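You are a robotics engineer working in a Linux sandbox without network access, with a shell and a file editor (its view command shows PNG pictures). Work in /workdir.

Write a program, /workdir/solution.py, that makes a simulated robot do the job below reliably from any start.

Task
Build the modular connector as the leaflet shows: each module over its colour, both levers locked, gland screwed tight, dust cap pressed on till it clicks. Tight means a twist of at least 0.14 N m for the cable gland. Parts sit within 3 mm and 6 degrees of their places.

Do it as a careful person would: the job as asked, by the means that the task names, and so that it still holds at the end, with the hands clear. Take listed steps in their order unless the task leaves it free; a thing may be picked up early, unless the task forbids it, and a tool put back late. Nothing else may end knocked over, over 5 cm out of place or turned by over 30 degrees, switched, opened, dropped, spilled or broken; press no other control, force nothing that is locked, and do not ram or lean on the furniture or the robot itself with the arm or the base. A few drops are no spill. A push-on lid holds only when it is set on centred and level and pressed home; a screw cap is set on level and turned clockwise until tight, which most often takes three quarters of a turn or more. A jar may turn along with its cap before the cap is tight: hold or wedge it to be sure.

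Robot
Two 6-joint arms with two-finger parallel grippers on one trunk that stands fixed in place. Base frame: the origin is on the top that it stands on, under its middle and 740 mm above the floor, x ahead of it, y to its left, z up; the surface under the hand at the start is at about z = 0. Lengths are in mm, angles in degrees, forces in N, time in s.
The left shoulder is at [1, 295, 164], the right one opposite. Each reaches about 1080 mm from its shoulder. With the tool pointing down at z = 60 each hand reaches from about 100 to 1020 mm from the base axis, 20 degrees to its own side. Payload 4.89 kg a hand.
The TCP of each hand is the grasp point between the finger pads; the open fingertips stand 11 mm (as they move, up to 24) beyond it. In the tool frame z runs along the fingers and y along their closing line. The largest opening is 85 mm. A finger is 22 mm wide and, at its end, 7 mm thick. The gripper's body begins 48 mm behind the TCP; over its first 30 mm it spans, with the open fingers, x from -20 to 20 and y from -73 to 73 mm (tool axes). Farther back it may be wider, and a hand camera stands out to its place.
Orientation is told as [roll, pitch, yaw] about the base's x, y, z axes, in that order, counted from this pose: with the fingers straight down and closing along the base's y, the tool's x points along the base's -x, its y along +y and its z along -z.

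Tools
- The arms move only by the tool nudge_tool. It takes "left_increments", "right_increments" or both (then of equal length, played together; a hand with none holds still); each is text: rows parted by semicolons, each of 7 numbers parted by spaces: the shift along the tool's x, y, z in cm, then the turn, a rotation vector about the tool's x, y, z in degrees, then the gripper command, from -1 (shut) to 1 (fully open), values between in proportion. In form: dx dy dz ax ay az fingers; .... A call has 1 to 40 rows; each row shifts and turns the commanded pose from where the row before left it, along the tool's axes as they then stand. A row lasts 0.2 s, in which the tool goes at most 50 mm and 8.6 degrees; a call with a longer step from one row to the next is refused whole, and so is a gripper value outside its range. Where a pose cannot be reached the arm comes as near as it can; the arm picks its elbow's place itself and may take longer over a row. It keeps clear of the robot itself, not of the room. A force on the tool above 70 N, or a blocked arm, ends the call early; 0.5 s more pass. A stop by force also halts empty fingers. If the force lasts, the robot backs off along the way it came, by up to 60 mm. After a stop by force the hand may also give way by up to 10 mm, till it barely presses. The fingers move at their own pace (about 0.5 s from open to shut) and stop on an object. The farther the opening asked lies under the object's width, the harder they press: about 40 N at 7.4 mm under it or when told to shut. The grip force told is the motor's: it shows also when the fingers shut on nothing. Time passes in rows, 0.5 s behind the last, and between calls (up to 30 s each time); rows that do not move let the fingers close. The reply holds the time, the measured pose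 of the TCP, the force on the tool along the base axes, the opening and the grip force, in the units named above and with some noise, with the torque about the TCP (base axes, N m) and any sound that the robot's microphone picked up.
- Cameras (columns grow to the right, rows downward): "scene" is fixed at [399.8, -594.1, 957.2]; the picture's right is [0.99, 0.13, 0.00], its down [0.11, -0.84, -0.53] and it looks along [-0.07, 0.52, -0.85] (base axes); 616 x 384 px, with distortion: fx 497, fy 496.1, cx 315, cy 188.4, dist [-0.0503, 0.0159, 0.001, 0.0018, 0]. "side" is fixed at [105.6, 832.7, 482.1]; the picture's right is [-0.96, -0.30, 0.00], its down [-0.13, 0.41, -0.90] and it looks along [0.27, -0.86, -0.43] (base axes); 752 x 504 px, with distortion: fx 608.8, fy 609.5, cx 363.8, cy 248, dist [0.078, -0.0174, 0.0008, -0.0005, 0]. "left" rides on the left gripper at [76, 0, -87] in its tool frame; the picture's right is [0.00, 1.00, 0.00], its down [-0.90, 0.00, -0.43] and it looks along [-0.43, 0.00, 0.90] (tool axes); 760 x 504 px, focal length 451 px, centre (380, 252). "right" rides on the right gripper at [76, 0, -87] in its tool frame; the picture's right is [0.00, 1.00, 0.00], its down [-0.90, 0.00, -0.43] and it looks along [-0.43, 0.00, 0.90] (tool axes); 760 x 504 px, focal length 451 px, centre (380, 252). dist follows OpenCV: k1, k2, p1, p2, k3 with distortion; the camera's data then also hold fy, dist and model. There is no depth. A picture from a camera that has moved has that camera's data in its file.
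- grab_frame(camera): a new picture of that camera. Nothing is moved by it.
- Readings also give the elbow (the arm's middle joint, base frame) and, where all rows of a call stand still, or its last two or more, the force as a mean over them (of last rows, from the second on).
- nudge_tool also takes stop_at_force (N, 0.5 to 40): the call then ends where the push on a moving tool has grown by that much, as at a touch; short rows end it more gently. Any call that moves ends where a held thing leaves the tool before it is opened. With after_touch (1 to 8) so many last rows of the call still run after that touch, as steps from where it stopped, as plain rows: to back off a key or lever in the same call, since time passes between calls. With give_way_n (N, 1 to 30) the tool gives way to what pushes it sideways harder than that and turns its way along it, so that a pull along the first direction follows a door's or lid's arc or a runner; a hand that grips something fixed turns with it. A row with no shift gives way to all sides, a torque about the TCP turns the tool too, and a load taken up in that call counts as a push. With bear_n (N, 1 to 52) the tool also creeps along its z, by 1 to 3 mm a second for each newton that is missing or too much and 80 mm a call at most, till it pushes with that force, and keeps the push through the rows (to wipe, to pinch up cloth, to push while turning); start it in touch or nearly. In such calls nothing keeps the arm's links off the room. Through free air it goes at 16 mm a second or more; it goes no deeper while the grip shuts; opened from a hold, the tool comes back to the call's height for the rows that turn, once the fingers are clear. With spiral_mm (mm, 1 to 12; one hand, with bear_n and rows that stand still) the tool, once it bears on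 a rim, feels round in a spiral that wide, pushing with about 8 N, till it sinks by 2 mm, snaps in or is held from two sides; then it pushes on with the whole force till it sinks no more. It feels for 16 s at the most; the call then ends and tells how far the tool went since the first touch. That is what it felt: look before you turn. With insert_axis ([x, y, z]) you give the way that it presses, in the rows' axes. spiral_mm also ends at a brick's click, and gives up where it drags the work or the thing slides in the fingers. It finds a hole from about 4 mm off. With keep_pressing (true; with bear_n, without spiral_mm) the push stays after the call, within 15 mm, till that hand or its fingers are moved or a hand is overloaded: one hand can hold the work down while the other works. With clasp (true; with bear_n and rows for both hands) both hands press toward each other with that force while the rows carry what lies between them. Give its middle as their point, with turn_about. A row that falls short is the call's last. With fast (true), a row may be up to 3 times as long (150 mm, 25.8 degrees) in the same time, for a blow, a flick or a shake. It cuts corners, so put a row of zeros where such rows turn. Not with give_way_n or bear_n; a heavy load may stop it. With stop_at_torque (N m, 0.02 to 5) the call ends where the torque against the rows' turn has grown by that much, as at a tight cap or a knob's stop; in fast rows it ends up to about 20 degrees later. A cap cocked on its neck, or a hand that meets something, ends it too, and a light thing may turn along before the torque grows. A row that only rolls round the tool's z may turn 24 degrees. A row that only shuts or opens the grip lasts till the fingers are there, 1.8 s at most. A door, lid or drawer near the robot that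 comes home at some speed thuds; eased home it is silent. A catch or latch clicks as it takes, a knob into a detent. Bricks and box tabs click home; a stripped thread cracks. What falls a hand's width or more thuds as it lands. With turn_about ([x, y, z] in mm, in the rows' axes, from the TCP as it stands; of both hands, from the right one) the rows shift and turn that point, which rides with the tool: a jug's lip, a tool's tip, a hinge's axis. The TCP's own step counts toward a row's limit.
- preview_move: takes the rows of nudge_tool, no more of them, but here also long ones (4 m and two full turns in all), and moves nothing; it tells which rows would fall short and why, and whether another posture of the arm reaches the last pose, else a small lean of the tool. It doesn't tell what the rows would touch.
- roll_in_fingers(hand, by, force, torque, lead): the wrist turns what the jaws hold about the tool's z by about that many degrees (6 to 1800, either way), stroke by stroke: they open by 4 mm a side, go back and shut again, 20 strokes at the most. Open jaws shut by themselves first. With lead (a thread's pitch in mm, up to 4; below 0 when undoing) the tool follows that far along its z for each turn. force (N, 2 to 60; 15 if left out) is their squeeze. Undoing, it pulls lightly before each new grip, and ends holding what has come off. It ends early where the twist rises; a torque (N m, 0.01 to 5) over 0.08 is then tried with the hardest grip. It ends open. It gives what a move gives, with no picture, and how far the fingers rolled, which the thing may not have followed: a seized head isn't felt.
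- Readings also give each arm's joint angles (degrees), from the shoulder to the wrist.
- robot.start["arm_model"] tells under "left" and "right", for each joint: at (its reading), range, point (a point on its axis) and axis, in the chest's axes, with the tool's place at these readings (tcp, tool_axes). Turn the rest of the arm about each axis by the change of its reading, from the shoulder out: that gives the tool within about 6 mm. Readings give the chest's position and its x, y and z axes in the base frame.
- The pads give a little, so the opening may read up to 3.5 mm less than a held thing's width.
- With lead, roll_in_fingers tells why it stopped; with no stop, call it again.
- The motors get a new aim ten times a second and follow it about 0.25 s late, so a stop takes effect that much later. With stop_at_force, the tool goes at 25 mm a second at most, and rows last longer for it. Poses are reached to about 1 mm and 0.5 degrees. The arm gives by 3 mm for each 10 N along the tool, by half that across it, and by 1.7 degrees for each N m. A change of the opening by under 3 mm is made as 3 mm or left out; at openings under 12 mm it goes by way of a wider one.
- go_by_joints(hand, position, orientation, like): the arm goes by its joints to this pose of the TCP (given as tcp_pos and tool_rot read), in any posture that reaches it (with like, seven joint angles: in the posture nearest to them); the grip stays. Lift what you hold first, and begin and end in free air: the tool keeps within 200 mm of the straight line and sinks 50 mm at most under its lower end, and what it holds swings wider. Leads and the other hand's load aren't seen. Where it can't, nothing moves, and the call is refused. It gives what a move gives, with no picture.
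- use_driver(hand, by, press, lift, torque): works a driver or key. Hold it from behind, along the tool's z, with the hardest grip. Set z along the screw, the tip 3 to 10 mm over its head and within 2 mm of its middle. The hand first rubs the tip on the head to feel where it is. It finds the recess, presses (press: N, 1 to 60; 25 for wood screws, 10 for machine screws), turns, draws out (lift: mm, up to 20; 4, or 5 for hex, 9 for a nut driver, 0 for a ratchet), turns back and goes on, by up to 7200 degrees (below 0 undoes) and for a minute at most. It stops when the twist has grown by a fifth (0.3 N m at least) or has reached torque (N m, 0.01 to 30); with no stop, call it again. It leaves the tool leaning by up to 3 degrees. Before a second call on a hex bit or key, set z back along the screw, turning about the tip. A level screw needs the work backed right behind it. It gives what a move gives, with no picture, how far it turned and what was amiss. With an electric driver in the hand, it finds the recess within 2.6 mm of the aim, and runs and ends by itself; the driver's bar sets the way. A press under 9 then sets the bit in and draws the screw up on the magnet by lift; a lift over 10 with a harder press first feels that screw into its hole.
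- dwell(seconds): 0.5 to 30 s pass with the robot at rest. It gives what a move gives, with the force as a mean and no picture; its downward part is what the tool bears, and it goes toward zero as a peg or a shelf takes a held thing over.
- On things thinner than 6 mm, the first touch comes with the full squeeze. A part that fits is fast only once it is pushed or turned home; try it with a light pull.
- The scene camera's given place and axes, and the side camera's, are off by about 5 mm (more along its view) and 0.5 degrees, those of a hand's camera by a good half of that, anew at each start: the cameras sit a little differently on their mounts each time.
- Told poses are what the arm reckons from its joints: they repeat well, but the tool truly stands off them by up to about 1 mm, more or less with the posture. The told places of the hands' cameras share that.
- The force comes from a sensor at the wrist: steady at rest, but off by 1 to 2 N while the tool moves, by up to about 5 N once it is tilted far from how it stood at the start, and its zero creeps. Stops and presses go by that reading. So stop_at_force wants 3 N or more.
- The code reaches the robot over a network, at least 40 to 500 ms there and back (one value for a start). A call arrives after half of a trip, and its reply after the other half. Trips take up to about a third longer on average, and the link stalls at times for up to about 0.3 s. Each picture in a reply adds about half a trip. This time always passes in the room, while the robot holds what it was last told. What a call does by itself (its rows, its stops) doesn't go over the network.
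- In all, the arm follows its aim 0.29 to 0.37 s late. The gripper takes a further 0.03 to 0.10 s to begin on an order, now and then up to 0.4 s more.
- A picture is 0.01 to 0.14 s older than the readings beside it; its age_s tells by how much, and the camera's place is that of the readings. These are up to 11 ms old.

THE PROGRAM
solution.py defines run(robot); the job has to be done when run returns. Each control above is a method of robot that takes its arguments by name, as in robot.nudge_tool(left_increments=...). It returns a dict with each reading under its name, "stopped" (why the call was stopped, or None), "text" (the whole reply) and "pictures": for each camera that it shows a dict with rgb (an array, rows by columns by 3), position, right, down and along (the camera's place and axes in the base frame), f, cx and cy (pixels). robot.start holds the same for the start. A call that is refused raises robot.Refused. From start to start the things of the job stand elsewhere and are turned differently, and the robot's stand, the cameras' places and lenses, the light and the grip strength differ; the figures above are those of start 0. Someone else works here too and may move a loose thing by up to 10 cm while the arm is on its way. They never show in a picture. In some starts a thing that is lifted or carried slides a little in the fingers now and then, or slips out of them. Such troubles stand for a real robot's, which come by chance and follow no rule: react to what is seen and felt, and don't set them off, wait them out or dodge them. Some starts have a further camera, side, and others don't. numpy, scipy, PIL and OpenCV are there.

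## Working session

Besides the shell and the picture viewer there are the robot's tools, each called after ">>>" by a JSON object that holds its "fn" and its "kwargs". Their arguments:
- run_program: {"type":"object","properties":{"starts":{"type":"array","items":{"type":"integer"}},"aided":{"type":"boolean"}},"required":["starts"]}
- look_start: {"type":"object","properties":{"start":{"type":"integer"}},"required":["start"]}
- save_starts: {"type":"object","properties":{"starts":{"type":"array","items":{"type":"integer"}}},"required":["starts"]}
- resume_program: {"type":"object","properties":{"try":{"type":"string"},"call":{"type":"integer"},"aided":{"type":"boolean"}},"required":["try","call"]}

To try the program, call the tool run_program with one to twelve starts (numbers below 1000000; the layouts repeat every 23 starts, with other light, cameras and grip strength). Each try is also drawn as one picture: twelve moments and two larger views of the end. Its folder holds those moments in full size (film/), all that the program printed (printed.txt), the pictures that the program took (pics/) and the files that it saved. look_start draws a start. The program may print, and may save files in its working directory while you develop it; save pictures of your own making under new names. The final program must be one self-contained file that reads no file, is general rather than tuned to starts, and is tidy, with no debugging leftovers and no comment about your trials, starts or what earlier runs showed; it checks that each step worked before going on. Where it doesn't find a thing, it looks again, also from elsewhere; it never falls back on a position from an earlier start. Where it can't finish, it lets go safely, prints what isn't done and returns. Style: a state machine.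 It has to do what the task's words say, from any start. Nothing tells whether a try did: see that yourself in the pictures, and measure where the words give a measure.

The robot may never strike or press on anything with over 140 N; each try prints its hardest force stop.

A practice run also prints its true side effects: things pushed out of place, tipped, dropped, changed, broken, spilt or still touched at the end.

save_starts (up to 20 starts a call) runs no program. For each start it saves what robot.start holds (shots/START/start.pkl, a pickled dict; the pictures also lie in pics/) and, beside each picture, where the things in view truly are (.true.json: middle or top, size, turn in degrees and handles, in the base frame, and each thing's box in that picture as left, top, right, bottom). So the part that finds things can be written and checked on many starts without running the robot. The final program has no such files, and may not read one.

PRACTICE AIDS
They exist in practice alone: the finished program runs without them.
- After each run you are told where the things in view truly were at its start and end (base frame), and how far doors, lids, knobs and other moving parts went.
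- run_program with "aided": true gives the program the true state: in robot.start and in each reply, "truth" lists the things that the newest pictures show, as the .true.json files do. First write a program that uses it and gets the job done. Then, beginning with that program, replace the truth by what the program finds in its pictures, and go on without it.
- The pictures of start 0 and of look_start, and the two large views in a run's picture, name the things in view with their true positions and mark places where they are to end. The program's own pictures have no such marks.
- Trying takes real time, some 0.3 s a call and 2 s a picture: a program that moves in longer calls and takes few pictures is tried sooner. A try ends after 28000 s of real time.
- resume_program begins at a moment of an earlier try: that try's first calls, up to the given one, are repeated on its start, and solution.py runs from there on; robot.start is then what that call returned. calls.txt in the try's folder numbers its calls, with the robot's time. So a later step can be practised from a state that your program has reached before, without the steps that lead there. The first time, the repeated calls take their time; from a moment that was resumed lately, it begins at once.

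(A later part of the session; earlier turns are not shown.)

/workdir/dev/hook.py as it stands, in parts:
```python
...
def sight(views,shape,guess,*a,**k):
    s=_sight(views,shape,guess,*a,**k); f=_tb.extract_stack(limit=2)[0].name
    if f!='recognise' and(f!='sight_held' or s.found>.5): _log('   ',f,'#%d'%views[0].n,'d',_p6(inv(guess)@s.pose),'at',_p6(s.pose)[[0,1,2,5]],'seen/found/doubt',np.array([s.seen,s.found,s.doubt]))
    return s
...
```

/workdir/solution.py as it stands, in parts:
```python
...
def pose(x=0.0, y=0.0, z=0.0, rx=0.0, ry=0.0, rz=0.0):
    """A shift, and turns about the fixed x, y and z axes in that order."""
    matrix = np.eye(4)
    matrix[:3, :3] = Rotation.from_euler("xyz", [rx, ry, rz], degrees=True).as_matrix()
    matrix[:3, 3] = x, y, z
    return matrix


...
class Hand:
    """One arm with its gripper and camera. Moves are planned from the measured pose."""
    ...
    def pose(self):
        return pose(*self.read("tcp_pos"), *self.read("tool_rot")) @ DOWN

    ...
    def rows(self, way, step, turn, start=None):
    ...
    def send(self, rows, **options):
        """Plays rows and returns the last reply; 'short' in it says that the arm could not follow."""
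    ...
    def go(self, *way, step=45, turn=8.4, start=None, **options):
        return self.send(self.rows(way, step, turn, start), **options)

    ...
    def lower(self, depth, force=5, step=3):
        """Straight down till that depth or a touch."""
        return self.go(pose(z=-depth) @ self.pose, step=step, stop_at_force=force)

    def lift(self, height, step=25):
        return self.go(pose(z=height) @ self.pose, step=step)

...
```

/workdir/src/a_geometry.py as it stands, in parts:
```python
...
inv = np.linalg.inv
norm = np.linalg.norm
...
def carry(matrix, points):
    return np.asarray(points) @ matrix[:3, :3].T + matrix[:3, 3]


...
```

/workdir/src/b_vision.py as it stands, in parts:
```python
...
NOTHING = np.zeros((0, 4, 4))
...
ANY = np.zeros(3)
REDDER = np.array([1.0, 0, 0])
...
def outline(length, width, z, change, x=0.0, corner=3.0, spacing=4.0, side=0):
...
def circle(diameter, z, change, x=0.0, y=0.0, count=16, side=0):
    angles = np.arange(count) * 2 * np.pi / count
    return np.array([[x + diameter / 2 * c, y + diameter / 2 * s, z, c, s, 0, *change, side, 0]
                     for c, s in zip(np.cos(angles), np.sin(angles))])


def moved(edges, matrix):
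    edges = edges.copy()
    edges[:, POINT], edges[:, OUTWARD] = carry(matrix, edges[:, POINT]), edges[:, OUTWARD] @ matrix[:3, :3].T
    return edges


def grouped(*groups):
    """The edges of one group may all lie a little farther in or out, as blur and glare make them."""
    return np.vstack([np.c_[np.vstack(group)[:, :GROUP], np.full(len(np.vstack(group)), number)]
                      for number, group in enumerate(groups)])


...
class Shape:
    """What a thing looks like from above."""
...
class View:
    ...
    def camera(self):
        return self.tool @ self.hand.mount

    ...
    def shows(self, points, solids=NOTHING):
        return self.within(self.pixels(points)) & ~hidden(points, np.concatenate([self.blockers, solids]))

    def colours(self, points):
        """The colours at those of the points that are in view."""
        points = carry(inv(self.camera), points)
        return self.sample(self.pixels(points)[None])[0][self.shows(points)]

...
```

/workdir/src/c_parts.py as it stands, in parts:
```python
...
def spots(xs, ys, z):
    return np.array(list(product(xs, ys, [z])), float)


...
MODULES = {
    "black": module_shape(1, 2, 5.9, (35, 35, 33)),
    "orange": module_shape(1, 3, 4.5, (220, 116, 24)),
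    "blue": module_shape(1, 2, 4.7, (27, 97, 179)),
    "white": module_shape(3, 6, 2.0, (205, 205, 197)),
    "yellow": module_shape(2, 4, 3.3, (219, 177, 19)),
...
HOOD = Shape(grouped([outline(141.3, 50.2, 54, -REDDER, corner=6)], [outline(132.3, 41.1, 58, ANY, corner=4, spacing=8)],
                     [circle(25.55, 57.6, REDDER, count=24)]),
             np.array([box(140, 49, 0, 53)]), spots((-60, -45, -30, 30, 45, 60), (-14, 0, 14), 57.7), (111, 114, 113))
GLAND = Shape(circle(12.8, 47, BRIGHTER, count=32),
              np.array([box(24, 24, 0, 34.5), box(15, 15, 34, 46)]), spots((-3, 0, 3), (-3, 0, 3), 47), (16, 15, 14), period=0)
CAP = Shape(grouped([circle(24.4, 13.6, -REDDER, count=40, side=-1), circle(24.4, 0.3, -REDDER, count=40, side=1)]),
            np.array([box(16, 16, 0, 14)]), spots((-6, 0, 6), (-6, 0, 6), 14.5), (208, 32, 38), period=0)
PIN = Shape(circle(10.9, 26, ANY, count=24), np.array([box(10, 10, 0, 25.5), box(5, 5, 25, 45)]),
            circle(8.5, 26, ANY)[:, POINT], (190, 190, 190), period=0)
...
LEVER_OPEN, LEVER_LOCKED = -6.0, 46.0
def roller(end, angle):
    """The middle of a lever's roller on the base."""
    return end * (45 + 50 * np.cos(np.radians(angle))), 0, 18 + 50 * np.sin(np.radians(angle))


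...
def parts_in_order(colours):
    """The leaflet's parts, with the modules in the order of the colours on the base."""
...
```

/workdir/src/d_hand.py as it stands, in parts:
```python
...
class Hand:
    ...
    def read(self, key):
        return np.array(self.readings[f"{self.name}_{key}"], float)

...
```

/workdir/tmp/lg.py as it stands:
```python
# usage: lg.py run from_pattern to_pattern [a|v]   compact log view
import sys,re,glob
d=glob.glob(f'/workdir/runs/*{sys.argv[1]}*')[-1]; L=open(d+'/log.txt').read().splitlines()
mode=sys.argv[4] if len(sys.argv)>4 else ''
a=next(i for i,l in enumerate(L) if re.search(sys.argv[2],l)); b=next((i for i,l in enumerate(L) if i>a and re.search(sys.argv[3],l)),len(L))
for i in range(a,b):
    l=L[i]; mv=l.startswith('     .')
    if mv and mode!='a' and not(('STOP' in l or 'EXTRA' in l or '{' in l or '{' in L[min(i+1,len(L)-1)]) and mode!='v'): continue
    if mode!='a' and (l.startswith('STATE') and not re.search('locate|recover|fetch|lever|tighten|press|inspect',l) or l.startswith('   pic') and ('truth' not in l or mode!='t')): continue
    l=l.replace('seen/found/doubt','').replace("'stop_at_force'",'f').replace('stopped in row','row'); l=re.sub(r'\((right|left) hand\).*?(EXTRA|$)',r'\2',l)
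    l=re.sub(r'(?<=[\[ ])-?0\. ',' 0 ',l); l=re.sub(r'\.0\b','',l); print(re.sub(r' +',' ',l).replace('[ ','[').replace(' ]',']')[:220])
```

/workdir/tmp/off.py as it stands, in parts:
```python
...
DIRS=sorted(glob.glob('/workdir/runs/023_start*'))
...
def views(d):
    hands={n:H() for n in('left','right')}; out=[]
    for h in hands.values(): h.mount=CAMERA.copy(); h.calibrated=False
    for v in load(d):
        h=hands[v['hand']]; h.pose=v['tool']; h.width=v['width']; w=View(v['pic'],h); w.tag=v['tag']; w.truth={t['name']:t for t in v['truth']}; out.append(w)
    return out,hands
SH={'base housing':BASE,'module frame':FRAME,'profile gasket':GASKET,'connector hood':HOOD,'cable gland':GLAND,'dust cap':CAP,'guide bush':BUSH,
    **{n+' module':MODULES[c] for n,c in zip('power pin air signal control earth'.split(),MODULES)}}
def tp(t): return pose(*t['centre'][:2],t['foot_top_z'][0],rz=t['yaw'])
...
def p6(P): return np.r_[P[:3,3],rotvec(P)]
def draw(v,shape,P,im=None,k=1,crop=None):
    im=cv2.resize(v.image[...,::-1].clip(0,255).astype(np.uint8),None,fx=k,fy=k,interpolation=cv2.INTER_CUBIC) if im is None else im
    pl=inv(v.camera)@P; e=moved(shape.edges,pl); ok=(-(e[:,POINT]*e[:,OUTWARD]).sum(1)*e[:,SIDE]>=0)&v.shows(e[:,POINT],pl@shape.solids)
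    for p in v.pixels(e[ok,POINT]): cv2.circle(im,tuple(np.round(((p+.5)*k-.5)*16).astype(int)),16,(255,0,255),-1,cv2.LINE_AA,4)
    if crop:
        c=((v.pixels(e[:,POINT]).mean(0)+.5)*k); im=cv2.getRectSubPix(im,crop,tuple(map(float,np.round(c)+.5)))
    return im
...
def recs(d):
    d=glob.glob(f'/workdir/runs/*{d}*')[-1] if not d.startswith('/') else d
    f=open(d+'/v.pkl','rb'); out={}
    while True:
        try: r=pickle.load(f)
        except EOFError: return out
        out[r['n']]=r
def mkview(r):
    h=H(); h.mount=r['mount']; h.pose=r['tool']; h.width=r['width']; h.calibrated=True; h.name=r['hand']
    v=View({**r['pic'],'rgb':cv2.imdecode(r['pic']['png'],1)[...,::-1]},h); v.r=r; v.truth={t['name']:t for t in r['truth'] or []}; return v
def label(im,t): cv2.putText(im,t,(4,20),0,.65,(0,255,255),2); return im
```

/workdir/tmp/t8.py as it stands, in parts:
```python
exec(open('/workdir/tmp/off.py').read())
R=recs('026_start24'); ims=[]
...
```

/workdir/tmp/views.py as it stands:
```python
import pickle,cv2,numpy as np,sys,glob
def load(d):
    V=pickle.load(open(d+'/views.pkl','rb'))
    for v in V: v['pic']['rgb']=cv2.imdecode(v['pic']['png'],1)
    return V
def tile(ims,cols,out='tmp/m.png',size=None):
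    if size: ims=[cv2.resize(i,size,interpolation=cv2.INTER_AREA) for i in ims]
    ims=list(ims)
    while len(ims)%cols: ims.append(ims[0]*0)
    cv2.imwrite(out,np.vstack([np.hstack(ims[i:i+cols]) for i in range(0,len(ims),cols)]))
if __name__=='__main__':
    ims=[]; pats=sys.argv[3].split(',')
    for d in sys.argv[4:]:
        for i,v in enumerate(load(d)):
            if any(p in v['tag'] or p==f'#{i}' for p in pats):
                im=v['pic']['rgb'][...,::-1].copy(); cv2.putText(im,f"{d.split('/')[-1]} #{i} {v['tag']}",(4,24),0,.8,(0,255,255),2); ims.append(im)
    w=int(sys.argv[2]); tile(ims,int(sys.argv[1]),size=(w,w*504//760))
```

```bash
cd /workdir && cat > tmp/sm.py <<'EOF'
# usage: sm.py runprefix : base moves, slides, jams and setbacks
exec(open('/workdir/tmp/off.py').read()); import re
for d in sorted(glob.glob(f'/workdir/runs/{sys.argv[1]}*')):
    R=recs(d); out=[]; last=None
    for n,r in R.items():
        t=[t for t in r['truth'] or [] if t['name']=='base housing']
        if t:
            b=np.r_[t[0]['centre'][:2],t[0]['yaw']]
            if last is not None and abs(b-last).max()>1.5: out.append(f"#{n} {r['tag'][:14]} base{(b-last).astype(int).tolist()}".replace(', ',','))
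            if last is None or abs(b-last).max()>1.5: last=b
    L=open(d+'/log.txt').read().splitlines(); st=[l.split(' call')[0][6:] for l in L if l.startswith('STATE')]
    from collections import Counter
    out+=[f'{k} x{c}' for k,c in Counter(st).items() if c>1 and k.startswith(('insert','grasp')) or k.startswith('fetch')]
    h={}
    for n,r in R.items():
        if r['tag'].startswith('grasp') and r['hold'] is not None: h[r['part']]=r['hold'][2,3]
        elif r['tag'].startswith('verify') and r['hold'][2,3]-h[r['part']]>1.5: out.append(f"slide {r['part']} {r['hold'][2,3]-h[r['part']]:.1f}")
    out+=[l[8:90] for l in L if l.startswith('SETBACK')]
    print(d.split('/')[-1],'; '.join(out))
EOF
python3 tmp/sm.py 030; python3 tmp/lg.py 030_start54 'tighten' 'END' t | cut -c1-170; python3 tmp/lg.py 030_start50 'grasp:green' 'END' t | grep -v -E 'sight_base|sight_part' | cut -c1-150
```

```text
030_start47 #79 lock_lever:hoo base[2,0,0]; #84 verify:cable g base[11,-3,6]; slide guide pin 11.6; slide gasket 3.2
030_start48 #85 lock_lever:hoo base[3,-1,1]; fetch:orange module x1; insert:green module x3; grasp:cable gland x2; slide guide pin 7.9
030_start49 #81 lock_lever:hoo base[2,-1,1]; #86 verify:cable g base[0,0,2]; fetch:orange module x1; slide guide pin 6.6; slide orange module 2.3; slide yellow module 4.0
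030_start50 insert:green module x4; slide guide pin 10.0; insert:green module Setback('it does not go in')
030_start51 #92 verify:dust ca base[2,1,1]; grasp:dust cap x2; slide guide pin 11.3; slide blue module 3.5
030_start52 #83 lock_lever:hoo base[2,-1,0]; fetch:black module x1; insert:green module x2; insert:dust cap x2; slide orange module 3.3
030_start53 #87 verify:cable g base[15,-4,11]; insert:blue module x2; aim:dust cap Setback('the base is not where it was')
030_start54 #81 lock_lever:hoo base[3,0,0]; #88 verify:cable g base[0,0,27]; insert:yellow module x3; grasp:dust cap x2; slide gasket 1.7; aim:dust cap Setback('the base is not where it was')
STATE tighten:cable gland call 465 t 563.8
 . 466 570.4 r [235.2,-81.4,131.9] [-0.1,0,-77.8] [-3.3,0.3,18.4] T 0.03 w 27.9 39.9 {'bear_n': 20, 'stop_at_torque': 0.25} 
 . 469 576.8 r [235.2,-84.1,124.3] [0,-0.1,162.4] [0.7,1.1,0.3] T 0.02 w 30 40.6 
 . 470 583.3 r [235.4,-82.9,122.7] [0.2,0.2,-77.7] [-1.4,0.5,17.4] T 0.03 w 30 40.4 {'bear_n': 20, 'stop_at_torque': 0.25} 
 . 473 591 r [236.2,-83.8,121.2] [0,-0.1,162.3] [-0.6,-2.9,15.9] T -0.14 w 34.4 39.7 
 . 474 592.5 r [236.2,-83.6,121.3] [0,0,161.7] [-0.1,0.4,1.1] T -0.13 w 34.4 39.6 {'bear_n': 20, 'stop_at_torque': 0.25} STOP row 5 
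 . 475 594 r [236.4,-83.3,121.2] [0.1,-0.1,161.9] [-4.3,-4,19.7] T -0.06 w 34.4 39.6 {'bear_n': 20} 
 pic 88 call 479 truth [233, -83, 115] -140 tilt 0 in tool [11.8 0 78.3]
 <genexpr> #88 d [-1.22 -1.08 0 0 0 0.89] at [233.68 -82.15 0 -69.32] [0.89 0.09 0.19]
 <genexpr> #88 d [-1.87 -2.75 0 0 0 2.01] at [231.9 -82.1 0 -68.19] [0.89 0.24 0.09]
 verify #88 d [-0.08 -0.19 5.5 0.6 -0.27 0] at [234.91 -82.92 94.5 -70.21] [1. 1. 0.46]
STATE locate:dust cap call 479 t 599.6
 pic 89 call 483 truth [324, -23, 7] -76 tilt 0 in tool [0.7 0.2 143.2]
 sight_part #89 d [-0.11 0.01 0 0 0 0] at [323.69 -22.02 0 0] [1. 0.41 0.22]
 find [(0.57, [323, -23, 0]), (0.37, [325, -23, 0])]
STATE locate:dust cap call 483 t 603.1
 pic 90 call 487 truth [324, -23, 7] -76 tilt 0 in tool [0.6 -1.3 142.5]
 sight_part #90 d [0.66 1. 0 0 0 0.01] at [323.52 -21.66 0 0.01] [1. 0.68 0.19]
 pic 91 call 489 truth [324, -23, 7] -76 tilt 0 in tool [1. -0.7 59.3]
 sight_part #91 d [0.06 -0.78 0 0 0 0] at [323.58 -22.44 0 0.01] [1. 0.81 0.1]
 . 491 608.9 r [323.2,-22.4,58] [-0.1,-0.3,90.2] [-0.2,-0.2,-0.1] T 0 w 45.2 0.1 
 . 492 610.9 r [323.4,-22.8,26.3] [-0.1,-0.3,90.2] [-0.2,-0.1,-0.2] T 0.02 w 45.2 0 {f: 8} 
 pic 92 call 494 truth [323, -23, 7] -76 tilt 0 in tool [0.3 0.3 19.1]
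 sight_held #92 d [0.08 -0.02 -0.12 0 0 0] at [323.42 -22.46 -0.12 0.01] [0.93 0.6 0.36]
 pic 93 call 498 truth [207, -73, 195] -5 tilt 0 in tool [0 -0.4 18.9]
 sight_held #93 d [0 0 -0.05 0 0 0] at [206.7 -73.23 187.63 71.41] [0.95 0.56 0]
 sight_held #93 d [0 0 2.93 0 0 0] at [206.69 -73.22 187.61 71.41] [0.95 0.63 0]
 <genexpr> #93 d [-0.05 0.11 0 0 0 -0.07] at [235.2 -82.84 0 -70.28] [0.9 0.13 0.18]
 <genexpr> #93 d [-1.71 -2.43 0 0 0 2.4] at [232.26 -82.14 0 -67.81] [0.9 0.22 0.09]
SETBACK aim:dust cap Setback('the base is not where it was')
STATE recover:dust cap call 498 t 617.8
 pic 94 call 499 truth [207, -73, 195] -5 tilt 0 in tool [0 -0.4 18.9]
 pic 60 call 271 truth [235, -295, 18] -116 tilt 0 in tool [4.4 -0.1 132.2]
 pic 61 call 273 truth [235, -295, 18] -116 tilt 0 in tool [3.5 1.3 65.4]
 . 275 345.8 l [233.4,-297.7,76.1] [0.2,0.2,-115.7] [-0.9,-0.2,0.1] T 0 w 52 0 
 . 276 347.9 l [232.9,-297.6,43.8] [0.2,0.2,-115.8] [-1.1,0.1,-0.2] T 0 w 52 0.1 {f: 8} 
 pic 62 call 278 truth [235, -295, 18] -116 tilt 0 in tool [3.1 0.6 25.9]
 sight_held #62 d [2.58 0.35 -2.31 0.06 -0.91 0.16] at [234.05 -296.37 -2.32 -115.64] [0.9 0.94 1.11]
 pic 63 call 282 truth [215, -164, 107] -116 tilt 0 in tool [4. -0.1 26.8]
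 sight_held #63 d [0 0 0.05 0 0 0] at [214.26 -166.47 87.64 -115.64] [0.9 0.97 0]
 <genexpr> #63 d [0.23 0.25 0 0 0 0.06] at [247.38 -98.33 0 -115.8] [0.38 0.68 0.08]
 <genexpr> #63 d [0.23 0.25 0 0 0 0.06] at [247.38 -98.33 0 -115.8] [0.38 0.68 0.08]
 . 292 366.5 l [226.5,-141.3,122] [0.1,0.5,-115.8] [-0.4,0,-0.3] T -0.01 w 38 29.3 
 . 293 369.7 l [227.1,-141,92.5] [0.1,0.5,-115.8] [-0.3,0.2,0.8] T 0.01 w 38 29.8 {f: 5} STOP row 13 
 pic 64 call 294 truth [229, -138, 66] -116 tilt 0 in tool [3.3 0.4 26.5]
 sight_held #64 d [0 0 -0.04 0 0 0] at [228.19 -139.52 46.31 -115.64] [0.9 0.91 0]
 pic 65 call 298 truth [216, -166, 108] -116 tilt 0 in tool [3.7 0.7 26.6]
 sight_held #65 d [0 0 0.02 0 0 0] at [214.69 -167.88 88.42 -115.64] [0.9 0.97 0]
 sight_held #65 d [0 0 0.18 0 0 0] at [214.76 -167.88 76.58 -115.64] [0.9 0.51 0]
 <genexpr> #65 d [-0.17 -0.17 0 0 0 0.06] at [247.29 -98.11 0 -115.74] [0.37 0.72 0.08]
 <genexpr> #65 d [-0.17 -0.17 0 0 0 0.06] at [247.29 -98.11 0 -115.74] [0.37 0.72 0.08]
 . 304 380.4 l [226.6,-141.3,122.4] [0.2,0.2,-115.7] [-0.6,0.2,-0.7] T -0.01 w 38 29.5 
 . 305 383.6 l [226.8,-140.5,92] [0.2,0.2,-115.7] [-0.2,0.4,-1.4] T 0 w 38 29.3 {f: 5} STOP row 13 
 pic 66 call 306 truth [229, -138, 66] -116 tilt 0 in tool [3.1 0.8 26.]
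 sight_held #66 d [0 0 0 0 0 -0.] at [227.85 -139.27 45.82 -115.54] [0.9 0.95 0]
 pic 67 call 310 truth [216, -165, 108] -116 tilt 0 in tool [3.9 0.8 26.1]
 sight_held #67 d [0 0 0 0 0 -0.] at [214.55 -166.97 87.92 -115.54] [0.9 0.97 0]
 <genexpr> #67 d [0.12 -0.14 0 0 0 -0.03] at [247.12 -98.15 0 -115.77] [0.38 0.72 0.08]
 <genexpr> #67 d [0.12 -0.14 0 0 0 -0.03] at [247.12 -98.15 0 -115.77] [0.38 0.72 0.08]
 . 320 399.1 l [226.5,-141.2,121.6] [0,0.2,-116] [-0.6,0,-1] T 0 w 38 29.3 
 . 321 402.2 l [227.2,-140.9,92.4] [0,0.2,-116] [-0.3,0.6,0.3] T 0.02 w 38 29.7 {f: 5} STOP row 13 
 pic 68 call 322 truth [229, -138, 66] -116 tilt 0 in tool [3.3 0.3 26.4]
 sight_held #68 d [0 0 -0.02 0 0 0] at [228.11 -139.6 46.2 -115.83] [0.9 0.97 0]
 sight_held #68 d [0 0 0.07 0 0 0] at [228.13 -139.57 34.29 -115.83] [0.9 0.55 0]
 pic 69 call 326 truth [215, -165, 108] -115 tilt 0 in tool [3. 0.1 26.3]
 sight_held #69 d [0 0 0.04 0 0 0] at [214.64 -166.42 88.15 -115.34] [0.9 0.94 0]
 <genexpr> #69 d [0.01 0.16 0 0 0 0.01] at [247.26 -98.23 0 -115.76] [0.39 0.71 0.07]
 <genexpr> #69 d [0.01 0.16 0 0 0 0.01] at [247.26 -98.23 0 -115.76] [0.39 0.71 0.07]
 . 328 408.2 l [226.7,-140.9,121.6] [0.2,0,-115.9] [-0.6,0,-0.7] T 0 w 38 29.6 
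 . 329 411.4 l [227,-140.7,92.1] [0.2,0.1,-115.9] [-0.1,0.7,0.5] T 0.01 w 38 29.9 {f: 5} STOP row 13 
 pic 70 call 330 truth [229, -138, 66] -116 tilt 0 in tool [3.3 0.5 26.1]
 sight_held #70 d [0 0 -0.03 0 0 0] at [228.02 -139.55 45.91 -115.74] [0.9 0.95 0]
SETBACK insert:green module Setback('it does not go in')
STATE recover:green module call 331 t 412.9
 pic 71 call 332 truth [228, -138, 95] -116 tilt 0 in tool [3.2 0.1 26.8]
```

```bash
cd /workdir && for s in 47 48 51 53; do python3 tmp/lg.py 030_start$s 'tighten' 'STATE release' a | grep -E 'bear_n' | cut -c1-130 | sed 's/stop_at_torque/sat/;s/stopped.*//' ; echo; done; cat > tmp/t8.py <<'EOF'
exec(open('/workdir/tmp/off.py').read())
ims=[]
for d in('030_start47','030_start50','030_start54'):
    R=recs(d); P={p.name:p for p in parts_in_order(list(MODULES))}
    for name,tags in(('guide pin',('grasp','aim','verify')),('dust cap',('grasp',))):
        for tag in tags:
            ns=[n for n,r in R.items() if r['tag']==tag+':'+name]
            if name=='guide pin': ns=ns[-1:]
            else: ns=ns[-3:]
            for n in ns:
                r=R[n]; v=mkview(r)
                X=r['base']@P[name].seat if tag=='verify' else r['tool']@r['hold'] if tag=='aim' else r['ppose']
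                ims.append(label(draw(v,P[name].shape,X,k=2,crop=(320,320)),f'{d[-2:]} {n} {tag}'))
tile(ims,6,size=(320,320))
EOF
python3 tmp/t8.py
```

```text
 . 445 604.7 r [257.8,-72.7,133.6] [0,-0.1,-79] [-4.2,-3.2,19.4] T 0.03 w 28.1 43.8 {'bear_n': 20, 'sat': 0.25} 
 . 449 619.1 r [258.1,-72.1,125.2] [0,-0.2,-78.9] [-3.2,-5.7,21] T 0.03 w 30.1 43.9 {'bear_n': 20, 'sat': 0.25} 
 . 453 627.2 r [257.3,-71.3,121.2] [0,0,150.4] [-2.3,-1.1,2.2] T -0.06 w 31.1 43.6 {'bear_n': 20, 'sat': 0.25} STOP row
 . 454 628.8 r [257.5,-71.1,121.1] [0,0.1,150.5] [-4.4,-2.5,19.8] T -0.03 w 31.1 43.2 {'bear_n': 20} 

 . 520 665.1 r [244.6,-101.6,131.2] [0.2,-0.1,-81] [-0.8,-4.1,18.7] T 0.03 w 32 21.1 {'bear_n': 20, 'sat': 0.25} 
 . 524 674.4 r [243,-100.1,121.3] [0,0,139.6] [0.1,0.9,0.8] T -0.04 w 34.3 20.3 {'bear_n': 20, 'sat': 0.25} STOP row 6 
 . 525 675.9 r [243.3,-99.9,121.2] [0.1,0,139.5] [-3.4,-2.4,19.3] T 0.04 w 34.3 20.3 {'bear_n': 20} 

 . 461 644.2 r [255.2,-81.4,131.3] [0.4,0.1,-79.9] [-3,-0.1,18.4] T 0.03 w 27.9 23.4 {'bear_n': 20, 'sat': 0.25} 
 . 465 653.3 r [255.8,-83.1,121.8] [0,0,128.5] [0.2,-1.1,1.4] T -0.03 w 30 24 {'bear_n': 20, 'sat': 0.25} STOP row 8 
 . 466 655 r [256.1,-82.9,121.6] [0.1,0,128.8] [-3.6,-3.5,19.7] T -0.03 w 30 23.7 {'bear_n': 20} 

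 . 452 701.5 r [259.9,-61.3,131.8] [0.4,-0.1,-78.1] [-1.3,-3.2,19.1] T 0.04 w 28.1 19.2 {'bear_n': 20, 'sat': 0.25} 
 . 456 716 r [259.2,-62.5,121.6] [0.1,0,-78.1] [-0.9,-3.2,18.1] T 0.12 w 29.9 19.9 {'bear_n': 20, 'sat': 0.25} 
 . 460 725.7 r [258.9,-58.8,121.9] [0,0.1,160.7] [0.9,-0.8,2.4] T -0.01 w 30.4 20 {'bear_n': 20, 'sat': 0.25} STOP row 
 . 461 727.5 r [259,-58.7,121.8] [0,0.2,161.1] [-3.1,-4.2,19.7] T -0.01 w 30.4 19.4 {'bear_n': 20} 
```

View /workdir/tmp/m.png

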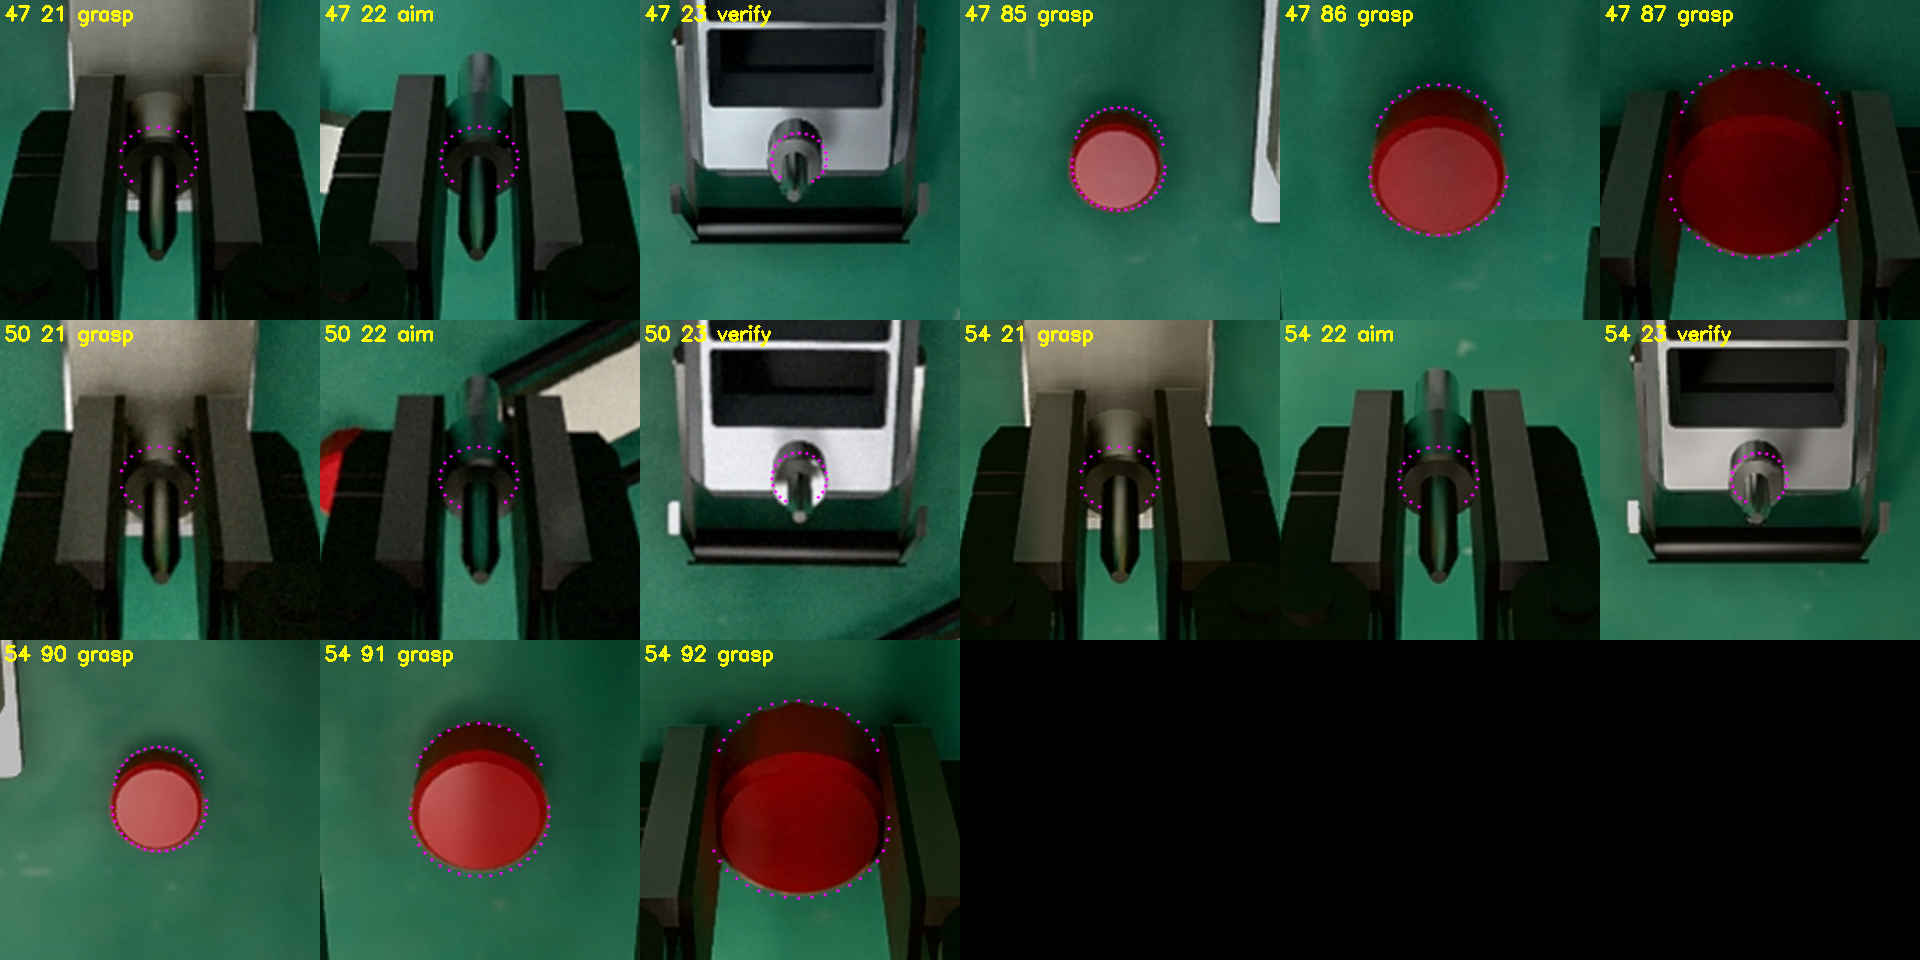

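```bash
cd /workdir && cat > tmp/t9.py <<'EOF'
exec(open('/workdir/tmp/off.py').read()); import re
P={p.name:p for p in parts_in_order(list(MODULES))}
for d in sorted(glob.glob('/workdir/runs/030*')):
    R=recs(d); out=[]
    for n,r in R.items():
        if r['tag'].startswith('insert') and r['part']!='gasket':
            X=inv(r['base']@P[r['part']].seat)@r['tool']@r['hold']; out.append(f"{r['part'][:6]} {p6(X)[:5].round(1)}")
    L=open(d+'/log.txt').read(); F=[norm(eval(m)) for m in re.findall(r'\] (\[[^\]]*\]) T \S+ w 5[5-8]\.\d \S+ \{.stop_at_force.: 30',L)]
    print(d[-2:],'lever',np.round(F).astype(int).tolist()[:7],'|',' '.join(out))
EOF
python3 tmp/t9.py; python3 - <<'EOF'
exec(open('/workdir/tmp/off.py').read())
import itertools
data=[]
for d in sorted(glob.glob('/workdir/runs/030*')):
    R=recs(d); rs=[r for r in R.values() if r['tag']=='grasp:dust cap'][-3:]
    if rs: data.append(([mkview(r) for r in rs],rs[-1]['ppose']))
RG=np.array([-1,1,0])/2**.5
for pol,name in((-REDDER,'r'),(RG,'rg')):
  for dt,zt,db in((24.4,13.6,24.4),(24,13.6,24),(23.7,13.6,23.7),(23.7,13.2,24),(23.8,14,23.6),(23.8,13.6,23.4)):
    sh=Shape(grouped([circle(dt,zt,pol,count=40,side=-1),circle(db,0.3,pol,count=40,side=1)]),CAP.solids)
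    S=[[sight([v],sh,P) for v in vs] for vs,P in data]
    print(name,dt,zt,db,np.mean([[s.found for s in a] for a in S],0),np.min([[s.found for s in a] for a in S],0),np.mean([[norm((s.pose-a[1].pose)[:2,3]) for s in a] for a in S],0))
EOF
```

```text
47 lever [15, 16, 17, 17, 17, 15, 9] | dust c [-0.3  0.1  2.6 -0.1  0. ]
48 lever [11, 12, 12, 12, 13, 12, 7] | green  [ 0.2  0.1 18.5 -0.3 -0.1] green  [ 0.1 -0.2 18.2  0.  -0.1] dust c [0.  0.5 3.7 0.1 0.2]
49 lever [9, 10, 11, 12, 10, 6, 12] | 
50 lever [] | green  [-0.6  0.3 18.7 -0.1  0.3] green  [-0.6  0.  18.1  0.  -0. ] green  [-0.5  0.6 18.5 -0.2  0. ] green  [-0.5  0.3 18.3 -0.  -0.1]
51 lever [9, 11, 11, 11, 10, 5, 7] | blue m [ 0.4  0.1  3.3  0.1 -0.1] dust c [-0.1  0.3  3.8  0.   0.1]
52 lever [12, 12, 13, 13, 13, 8, 8] | guide  [-0.1  0.1  2.1  0.   0.2] orange [ 0.2  0.1  3.3 -0.1  0.1] green  [ 0.1  0.  18.4  0.2  0.1] dust c [-0.4 -0.3  7.4  0.3  0.1] dust c [-0.1  0.   2.6 -0.1  0. ]
53 lever [7, 7, 7, 8, 8, 4, 10] | module [-1.   0.4  3.2  0.1 -0.2] blue m [-0.2  0.8 17.9 -0.  -0.1]
54 lever [10, 11, 11, 11, 9, 6, 10] | yellow [ 0.3  0.1 18.1 -0.2  0.1] yellow [ 0.1  0.6 18.3  0.3 -0.2]
r 24.4 13.6 24.4 [0.73 0.91 0.6 ] [0.55 0.84 0.53] [0.43 0.   0.51]
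r 24 13.6 24 [0.73 0.91 0.57] [0.5  0.84 0.49] [0.65 0.   0.49]
r 23.7 13.6 23.7 [0.65 0.85 0.55] [0.36 0.76 0.45] [0.62 0.   0.51]
r 23.7 13.2 24 [0.7  0.86 0.53] [0.53 0.77 0.41] [0.64 0.   0.5 ]
r 23.8 14 23.6 [0.66 0.87 0.56] [0.38 0.81 0.49] [0.6  0.   0.46]
r 23.8 13.6 23.4 [0.66 0.83 0.6 ] [0.27 0.66 0.49] [0.62 0.   0.56]
rg 24.4 13.6 24.4 [0.83 0.96 0.6 ] [0.77 0.87 0.44] [0.33 0.   0.51]
rg 24 13.6 24 [0.84 0.97 0.67] [0.78 0.88 0.55] [0.32 0.   0.51]
rg 23.7 13.6 23.7 [0.84 0.99 0.69] [0.79 0.94 0.6 ] [0.32 0.   0.51]
rg 23.7 13.2 24 [0.84 0.96 0.62] [0.78 0.93 0.5 ] [0.34 0.   0.51]
rg 23.8 14 23.6 [0.86 0.97 0.69] [0.79 0.94 0.57] [0.31 0.   0.49]
rg 23.8 13.6 23.4 [0.86 0.98 0.68] [0.79 0.94 0.56] [0.32 0.   0.51]
```

```bash
cd /workdir && head -3 runs/029_start46/calls.txt; tail -1 runs/029_start46/calls.txt; cat > dev/x1.py <<'EOF'
np.set_printoptions(precision=1,suppress=True)
def run(robot):
    R=dict(robot.start); h=Hand(robot,R,'left'); h.opening=0
    def rep(tag,r=None):
        print(tag,r['clock'],h.read('tcp_pos'),h.read('ft_force'),h.width,r['text'][-420:] if 'sp' in tag else r['stopped'],file=open('log.txt','a'))
    P=h.pose
    for tag,k in(('push15',dict(bear_n=15)),('spiral',dict(bear_n=8,spiral_mm=2))):
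        r=h.send(h.rows([h.pose]*10,45,8),**k); rep(tag,r); h.lift(30); r=h.go(pose(z=20)@P); r=h.lower(40); rep('again',r)
    for dx,dy in((1.2,0),(0,1.5),(-1.2,-1.2)):
        h.lift(30); h.go(pose(z=25)@P@pose(dx,dy)); r=h.lower(45); rep(f'off {dx} {dy}',r)
        r=h.send(h.rows([h.pose]*3,45,8),bear_n=8,spiral_mm=2.5); rep('S',r)
EOF
cat src/[a-e]_*.py dev/x1.py > solution.py
```

```text
1 2.9 s nudge_tool
2 5.8 s nudge_tool
3 8.4 s nudge_tool
427 517.6 s grab_frame
```

>>> {"fn": "resume_program", "kwargs": {"try": "030_start50", "call": 293}}

```text
start 50: the program ran to its end; ended at 433 s after 20 calls; force stops 0; side effects: mc frame is still touched; mc green is still touched; picture: runs/031_start50/film.png
truly, at the start (base frame, mm): base housing middle [248.0, -97.0, 17.0], turned -115.0 degrees; module frame middle [170.0, 220.0, 13.0], turned -91.0 degrees; guide pin middle [375.0, -60.0, 29.0], turned -90.0 degrees; guide bush middle [375.0, -100.0, 25.0], turned -90.0 degrees; power module middle [433.0, -137.0, 18.0], turned -60.0 degrees; pin module middle [377.0, -158.0, 18.0], turned -90.0 degrees; air module middle [380.0, -219.0, 18.0], turned -77.0 degrees; signal module middle [316.0, -302.0, 18.0], turned -105.0 degrees; control module middle [437.0, -183.0, 18.0], turned -86.0 degrees; earth module middle [235.0, -295.0, 18.0], turned -116.0 degrees; profile gasket middle [233.0, 44.0, 11.0], turned 7.0 degrees; connector hood middle [399.0, 284.0, 29.0], turned -64.0 degrees; cable gland middle [299.0, 396.0, 23.0], turned -56.0 degrees; dust cap middle [350.0, 42.0, 7.0], turned -107.0 degrees; leaflet middle [650.0, -29.0, 133.0], turned -106.0 degrees; parts carton middle [695.0, -420.0, 75.0], turned -92.0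 degrees
truly, at the end (base frame, mm): base housing middle [248.0, -99.0, 17.0], turned -117.0 degrees; module frame middle [247.0, -99.0, 37.0], turned -117.0 degrees; guide pin middle [274.0, -46.0, 55.0], turned -128.0 degrees; guide bush middle [221.0, -152.0, 51.0], turned -107.0 degrees; power module middle [267.0, -60.0, 47.0], turned -116.0 degrees; pin module middle [259.0, -76.0, 47.0], turned -117.0 degrees; air module middle [251.0, -91.0, 47.0], turned -117.0 degrees; signal module middle [243.0, -107.0, 47.0], turned -117.0 degrees; control module middle [236.0, -122.0, 47.0], turned -116.0 degrees; earth module middle [228.0, -138.0, 47.0], turned -116.0 degrees; profile gasket middle [233.0, 44.0, 11.0], turned 7.0 degrees; connector hood middle [399.0, 284.0, 29.0], turned -64.0 degrees; cable gland middle [299.0, 396.0, 23.0], turned -56.0 degrees; dust cap middle [350.0, 42.0, 7.0], turned -107.0 degrees; right locking lever middle [209.0, -175.0, 16.0], turned to -0.0 degrees (shut 0.0, open 52.0); left locking lever middle [286.0, -22.0, 16.0], turned to -0.0 degrees (shut 0.0, open 52.0)
truly, parts that move: right locking lever turns from 0 (shut) to 52 (open) degrees: -0 at the start, -0 to -0 on the way, -0 at the end; left locking lever turns from 0 (shut) to 52 (open) degrees: -0 at the start, -0 to -0 on the way, -0 at the end
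```

```bash
cd /workdir && cut -c1-500 runs/031_start50/log.txt | sed 's/the force on the tool changed.*/F/'
```

```text
push15 372.5 [ 226.2 -140.7   85.5] [ 0.7  1.3 -0.7] 38.0 None
again 377.2 [ 226.9 -141.6   92.5] [-0.7  0.2  0.4] 38.0 stopped in row 9 (left hand): F
spiral 381.2 [ 227.5 -141.1   73.7] [-0.3  0.1  0.8] 38.0 , -6.6, 0.0, 51.9, 45.3, 90.0, 0.0]
right_elbow: [17.9, -446.1, 586.0]
left joints allow a turn about the tool's z of: [120.0, -230.0]
the left tool went since the first touch: [0.5, 0.2, -18.7]
chest position: [-0.1, -0.1, 164.1]
chest axes: [[1.0, 0.0, 0.0], [0.0, 1.0, 0.0], [0.0, 0.0, 1.0]]
stopped in row 10 (left hand): it sank and bears again, or is held from two sides; the commanded pose is now the measured one
again 387.1 [ 227.6 -141.    74.1] [-0.6  0.3  0.4] 38.0 stopped in row 14 (left hand): F
off 1.2 0 392.3 [ 227.7 -140.1   92.7] [-0.2  0.2 -1. ] 38.0 stopped in row 11 (left hand): F
S 410.9 [ 225.9 -141.    72.4] [ 1.3 -3.8  6.9] 38.0 None
off 0 1.5 415.9 [ 228.8 -141.3   92.2] [-0.6  0.3  0.5] 38.0 stopped in row 11 (left hand): F
S 424.1 [ 225.2 -140.3   72.1] [-0.8  0.2  0.7] 38.0 stopped in row 3 (left hand): it sank and bears again, or is held from two sides; the commanded pose is now the measured one
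off -1.2 -1.2 429.2 [ 225.6 -141.3   90.7] [-0.2  0.4  0.8] 38.0 stopped in row 11 (left hand): F
S 433.2 [ 225.8 -141.    72.1] [ 0.7 -0.5  0.3] 38.0 stopped in row 3 (left hand): it sank and bears again, or is held from two sides; the commanded pose is now the measured one
```

```bash
cd /workdir && python3 - <<'EOF'
exec(open('/workdir/tmp/off.py').read())
ims=[]
for dia,L in((7,57),(8,57),(9,57)):
  RO=Shape(outline(dia,L,0,ANY,corner=1.5,spacing=2),NOTHING); res=[]
  for d in sorted(glob.glob('/workdir/runs/030*')):
    R=recs(d); rs=[r for r in R.values() if r['tag'].startswith('lock_lever')]
    for i,r in enumerate(rs):
        v=mkview(r); end=-1 if i<2 else 1; row=[]
        base=sight([v],Shape(moved(HOOD.edges,pose(z=40)),pose(z=40)@HOOD.solids),r['base'],(10,10,0,0,0,1),(20,14,9,6,4,2.5,2)).pose
        for a in(LEVER_OPEN,LEVER_LOCKED):
            P=base@pose(*roller(end,a)); P[:3,:3]=(v.camera@pose(rz=90,rx=180))[:3,:3]
            s=sight([v],RO,P,(2,1,0,0,0,1)); row+=[s.found,*p6(inv(P)@s.pose)[:1]]
            if dia==8 and len(ims)<8: ims.append(draw(v,RO,s.pose,k=2,crop=(440,300)))
        res.append(row)
  res=np.array(res)
  for k,n in((0,'open'),(1,'locked')): print(dia,n,'min',res[k::2].min(0),'mean',res[k::2].mean(0),'max',res[k::2].max(0))
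R=recs('030_start47')
for n,r in R.items():
    if r['tag'] in('grasp:cable gland','verify:cable gland') and len(ims)<12: ims.append(draw(mkview(r),GLAND,r['ppose'] if 'grasp' in r['tag'] else r['base']@pose(z=92),k=2,crop=(440,300)))
    if 'cable' in r['tag'] or 'pin' in r['tag']: T={t['name']:t['size'] for t in r['truth']}
print({t['name']:t['size'] for r in R.values() for t in r['truth']})
tile(ims,4,size=(440,300))
EOF
```

```text
7 open min [ 0.49 -1.65  0.26 -1.97] mean [ 0.77 -0.48  0.47 -1.48] max [ 1.    2.57  0.71 -0.75]
7 locked min [ 0.19  0.93  0.52 -0.59] mean [0.34 1.58 0.88 0.11] max [0.54 1.99 1.   0.49]
8 open min [ 0.43 -1.22  0.24 -2.03] mean [ 0.79 -0.33  0.44 -1.22] max [ 1.    0.32  0.64 -0.56]
8 locked min [ 0.17  0.48  0.46 -0.57] mean [0.32 1.3  0.54 0.1 ] max [0.53 2.91 0.64 0.49]
9 open min [ 0.87 -0.62  0.29 -1.55] mean [ 0.97  0.05  0.41 -0.53] max [1.   0.78 0.66 0.52]
9 locked min [ 0.21  0.2   0.35 -0.6 ] mean [0.32 0.83 0.61 0.23] max [0.61 1.85 0.75 1.03]Traceback (most recent call last):
  File "<stdin>", line 20, in <module>
KeyError: 'size'
```

View /workdir/tmp/m.png

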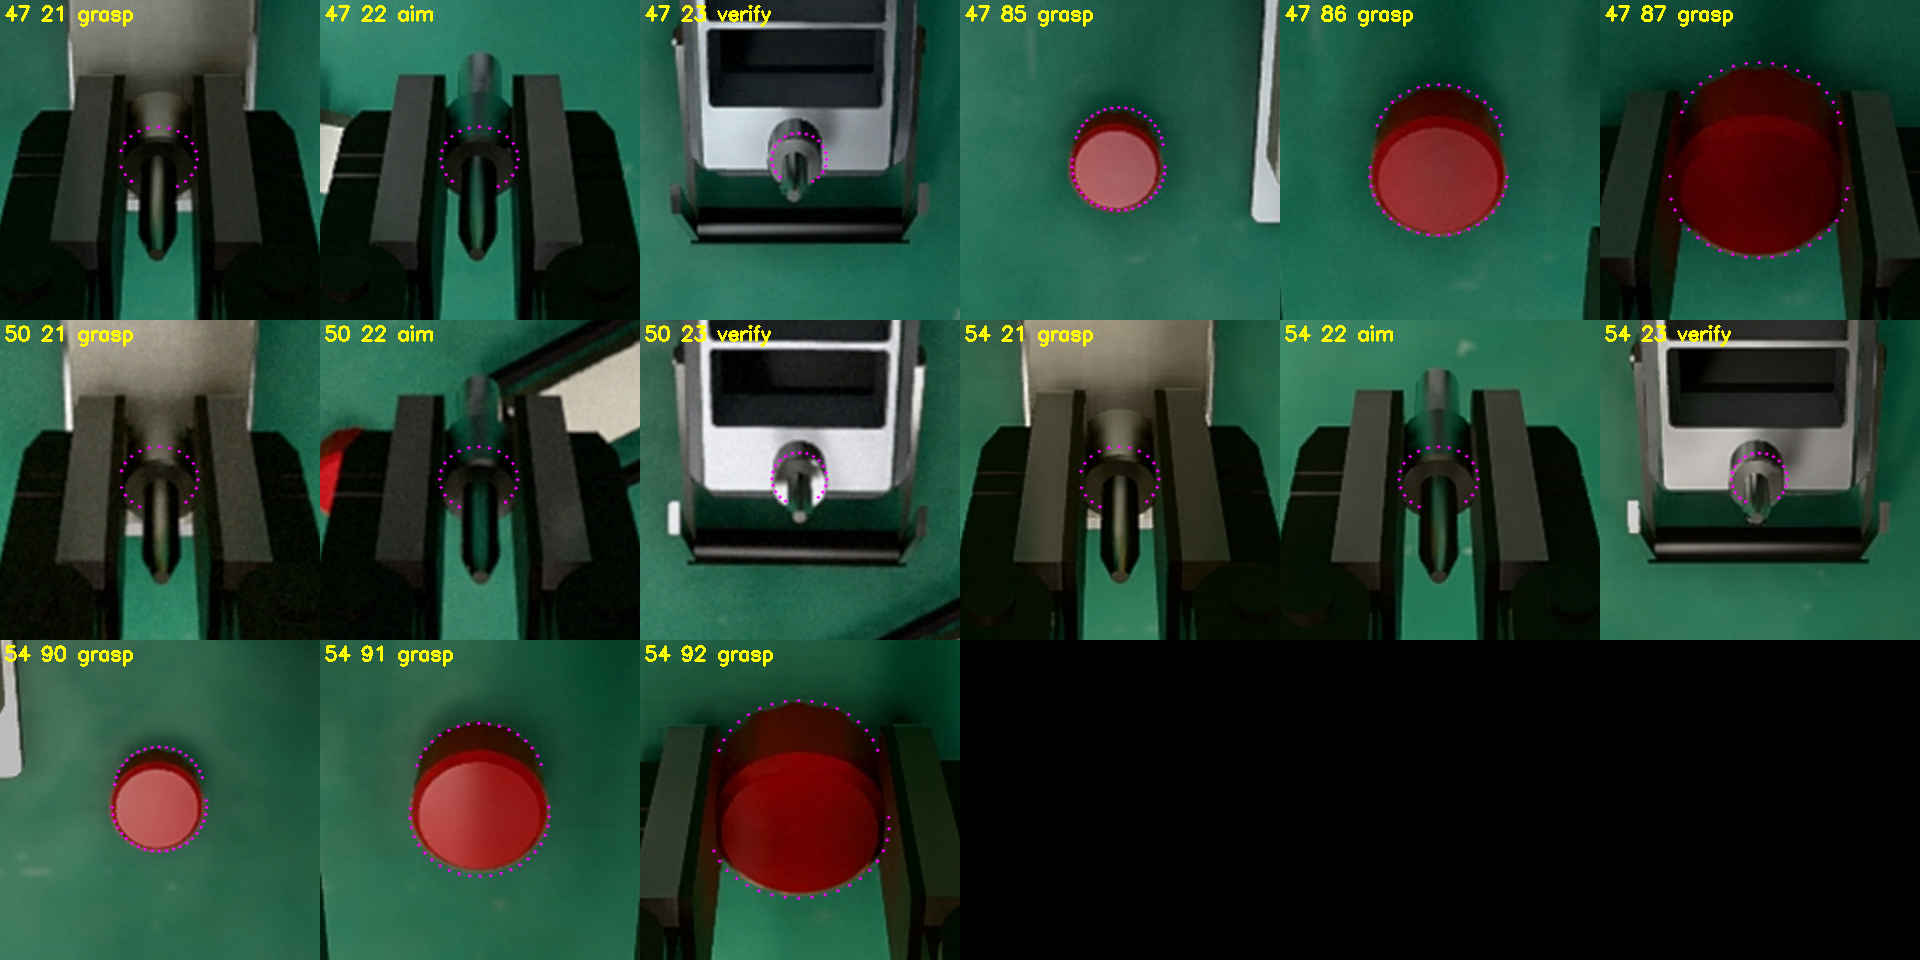

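```bash
cd /workdir && python3 - <<'EOF'
exec(open('/workdir/tmp/off.py').read())
ims=[];res=[]
for d in sorted(glob.glob('/workdir/runs/030*')):
    R=recs(d); rs=[r for r in R.values() if r['tag'].startswith('lock_lever')]
    for i,r in enumerate(rs):
        v=mkview(r); end=-1 if i<2 else 1; row=[]
        s=sight([v],Shape(moved(HOOD.edges,pose(z=40)),pose(z=40)@HOOD.solids),r['base'],(10,10,0,0,0,1),(20,14,9,6,4,2.5,2)); base=s.pose
        for a in(LEVER_OPEN,LEVER_LOCKED):
            c=v.colours(carry(base@pose(*roller(end,a)),spots((-2,0,2),np.linspace(-24,24,13),0))); row.append(np.median(c[:,1]))
        res.append(row+[s.found,s.doubt])
res=np.array(res)
for k,n in((0,'open'),(1,'locked')): print(n,'min',res[k::2].min(0),'mean',res[k::2].mean(0),'max',res[k::2].max(0))
R=recs('030_start47')
print({t['name']:t.get('size') for r in R.values() for t in r['truth']})
import pickle
for d in DIRS[:2]:
  V,_=views(d)
  for name in('cable gland','guide pin'):
    c=[(norm(v.camera[:3,3]-v.truth[name]['centre']),i) for i,v in enumerate(V) if name in v.truth and v.shows(carry(inv(v.camera),[v.truth[name]['centre']]))[0]]
    for _,i in sorted(c)[:2]:
        v=V[i]; ims.append(draw(v,GLAND if 'gl' in name else PIN,tp(v.truth[name]),k=2,crop=(400,400)))
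for n,r in R.items():
    if r['tag'] in('grasp:cable gland','verify:cable gland'): ims.append(draw(mkview(r),GLAND,r['ppose'] if 'grasp' in r['tag'] else r['base']@pose(z=92),k=2,crop=(400,400)))
tile(ims[:2]+ims[4:6]+ims[-4:],4,size=(400,400))
EOF
```

```text
open min [13.32 34.77  0.6   0.16] mean [24.2  46.58  0.68  0.17] max [44.43 62.52  0.71  0.18]
locked min [71.23  9.72  0.58  0.14] mean [80.82 14.34  0.67  0.14] max [88.92 18.77  0.71  0.17]
{'base housing': [168.0, 50.0, 34.0], 'module frame': [132.0, 41.0, 26.0], 'guide pin': [11.0, 11.0, 45.0], 'guide bush': [11.0, 11.0, 37.0], 'power module': [16.0, 38.0, 35.0], 'pin module': [16.0, 38.0, 35.0], 'air module': [16.0, 38.0, 35.0], 'signal module': [16.0, 38.0, 35.0], 'control module': [16.0, 38.0, 35.0], 'earth module': [16.0, 38.0, 35.0], 'profile gasket': [141.0, 50.0, 6.0], 'connector hood': [141.0, 58.0, 58.0], 'cable gland': [30.0, 35.0, 46.0], 'dust cap': [24.0, 24.0, 14.0], 'right locking lever': None, 'parts carton': [280.0, 200.0, 150.0], 'left locking lever': None, 'gasket rest': [164.0, 24.0, 8.0], 'leaflet': [420.0, 193.0, 265.0]}
```

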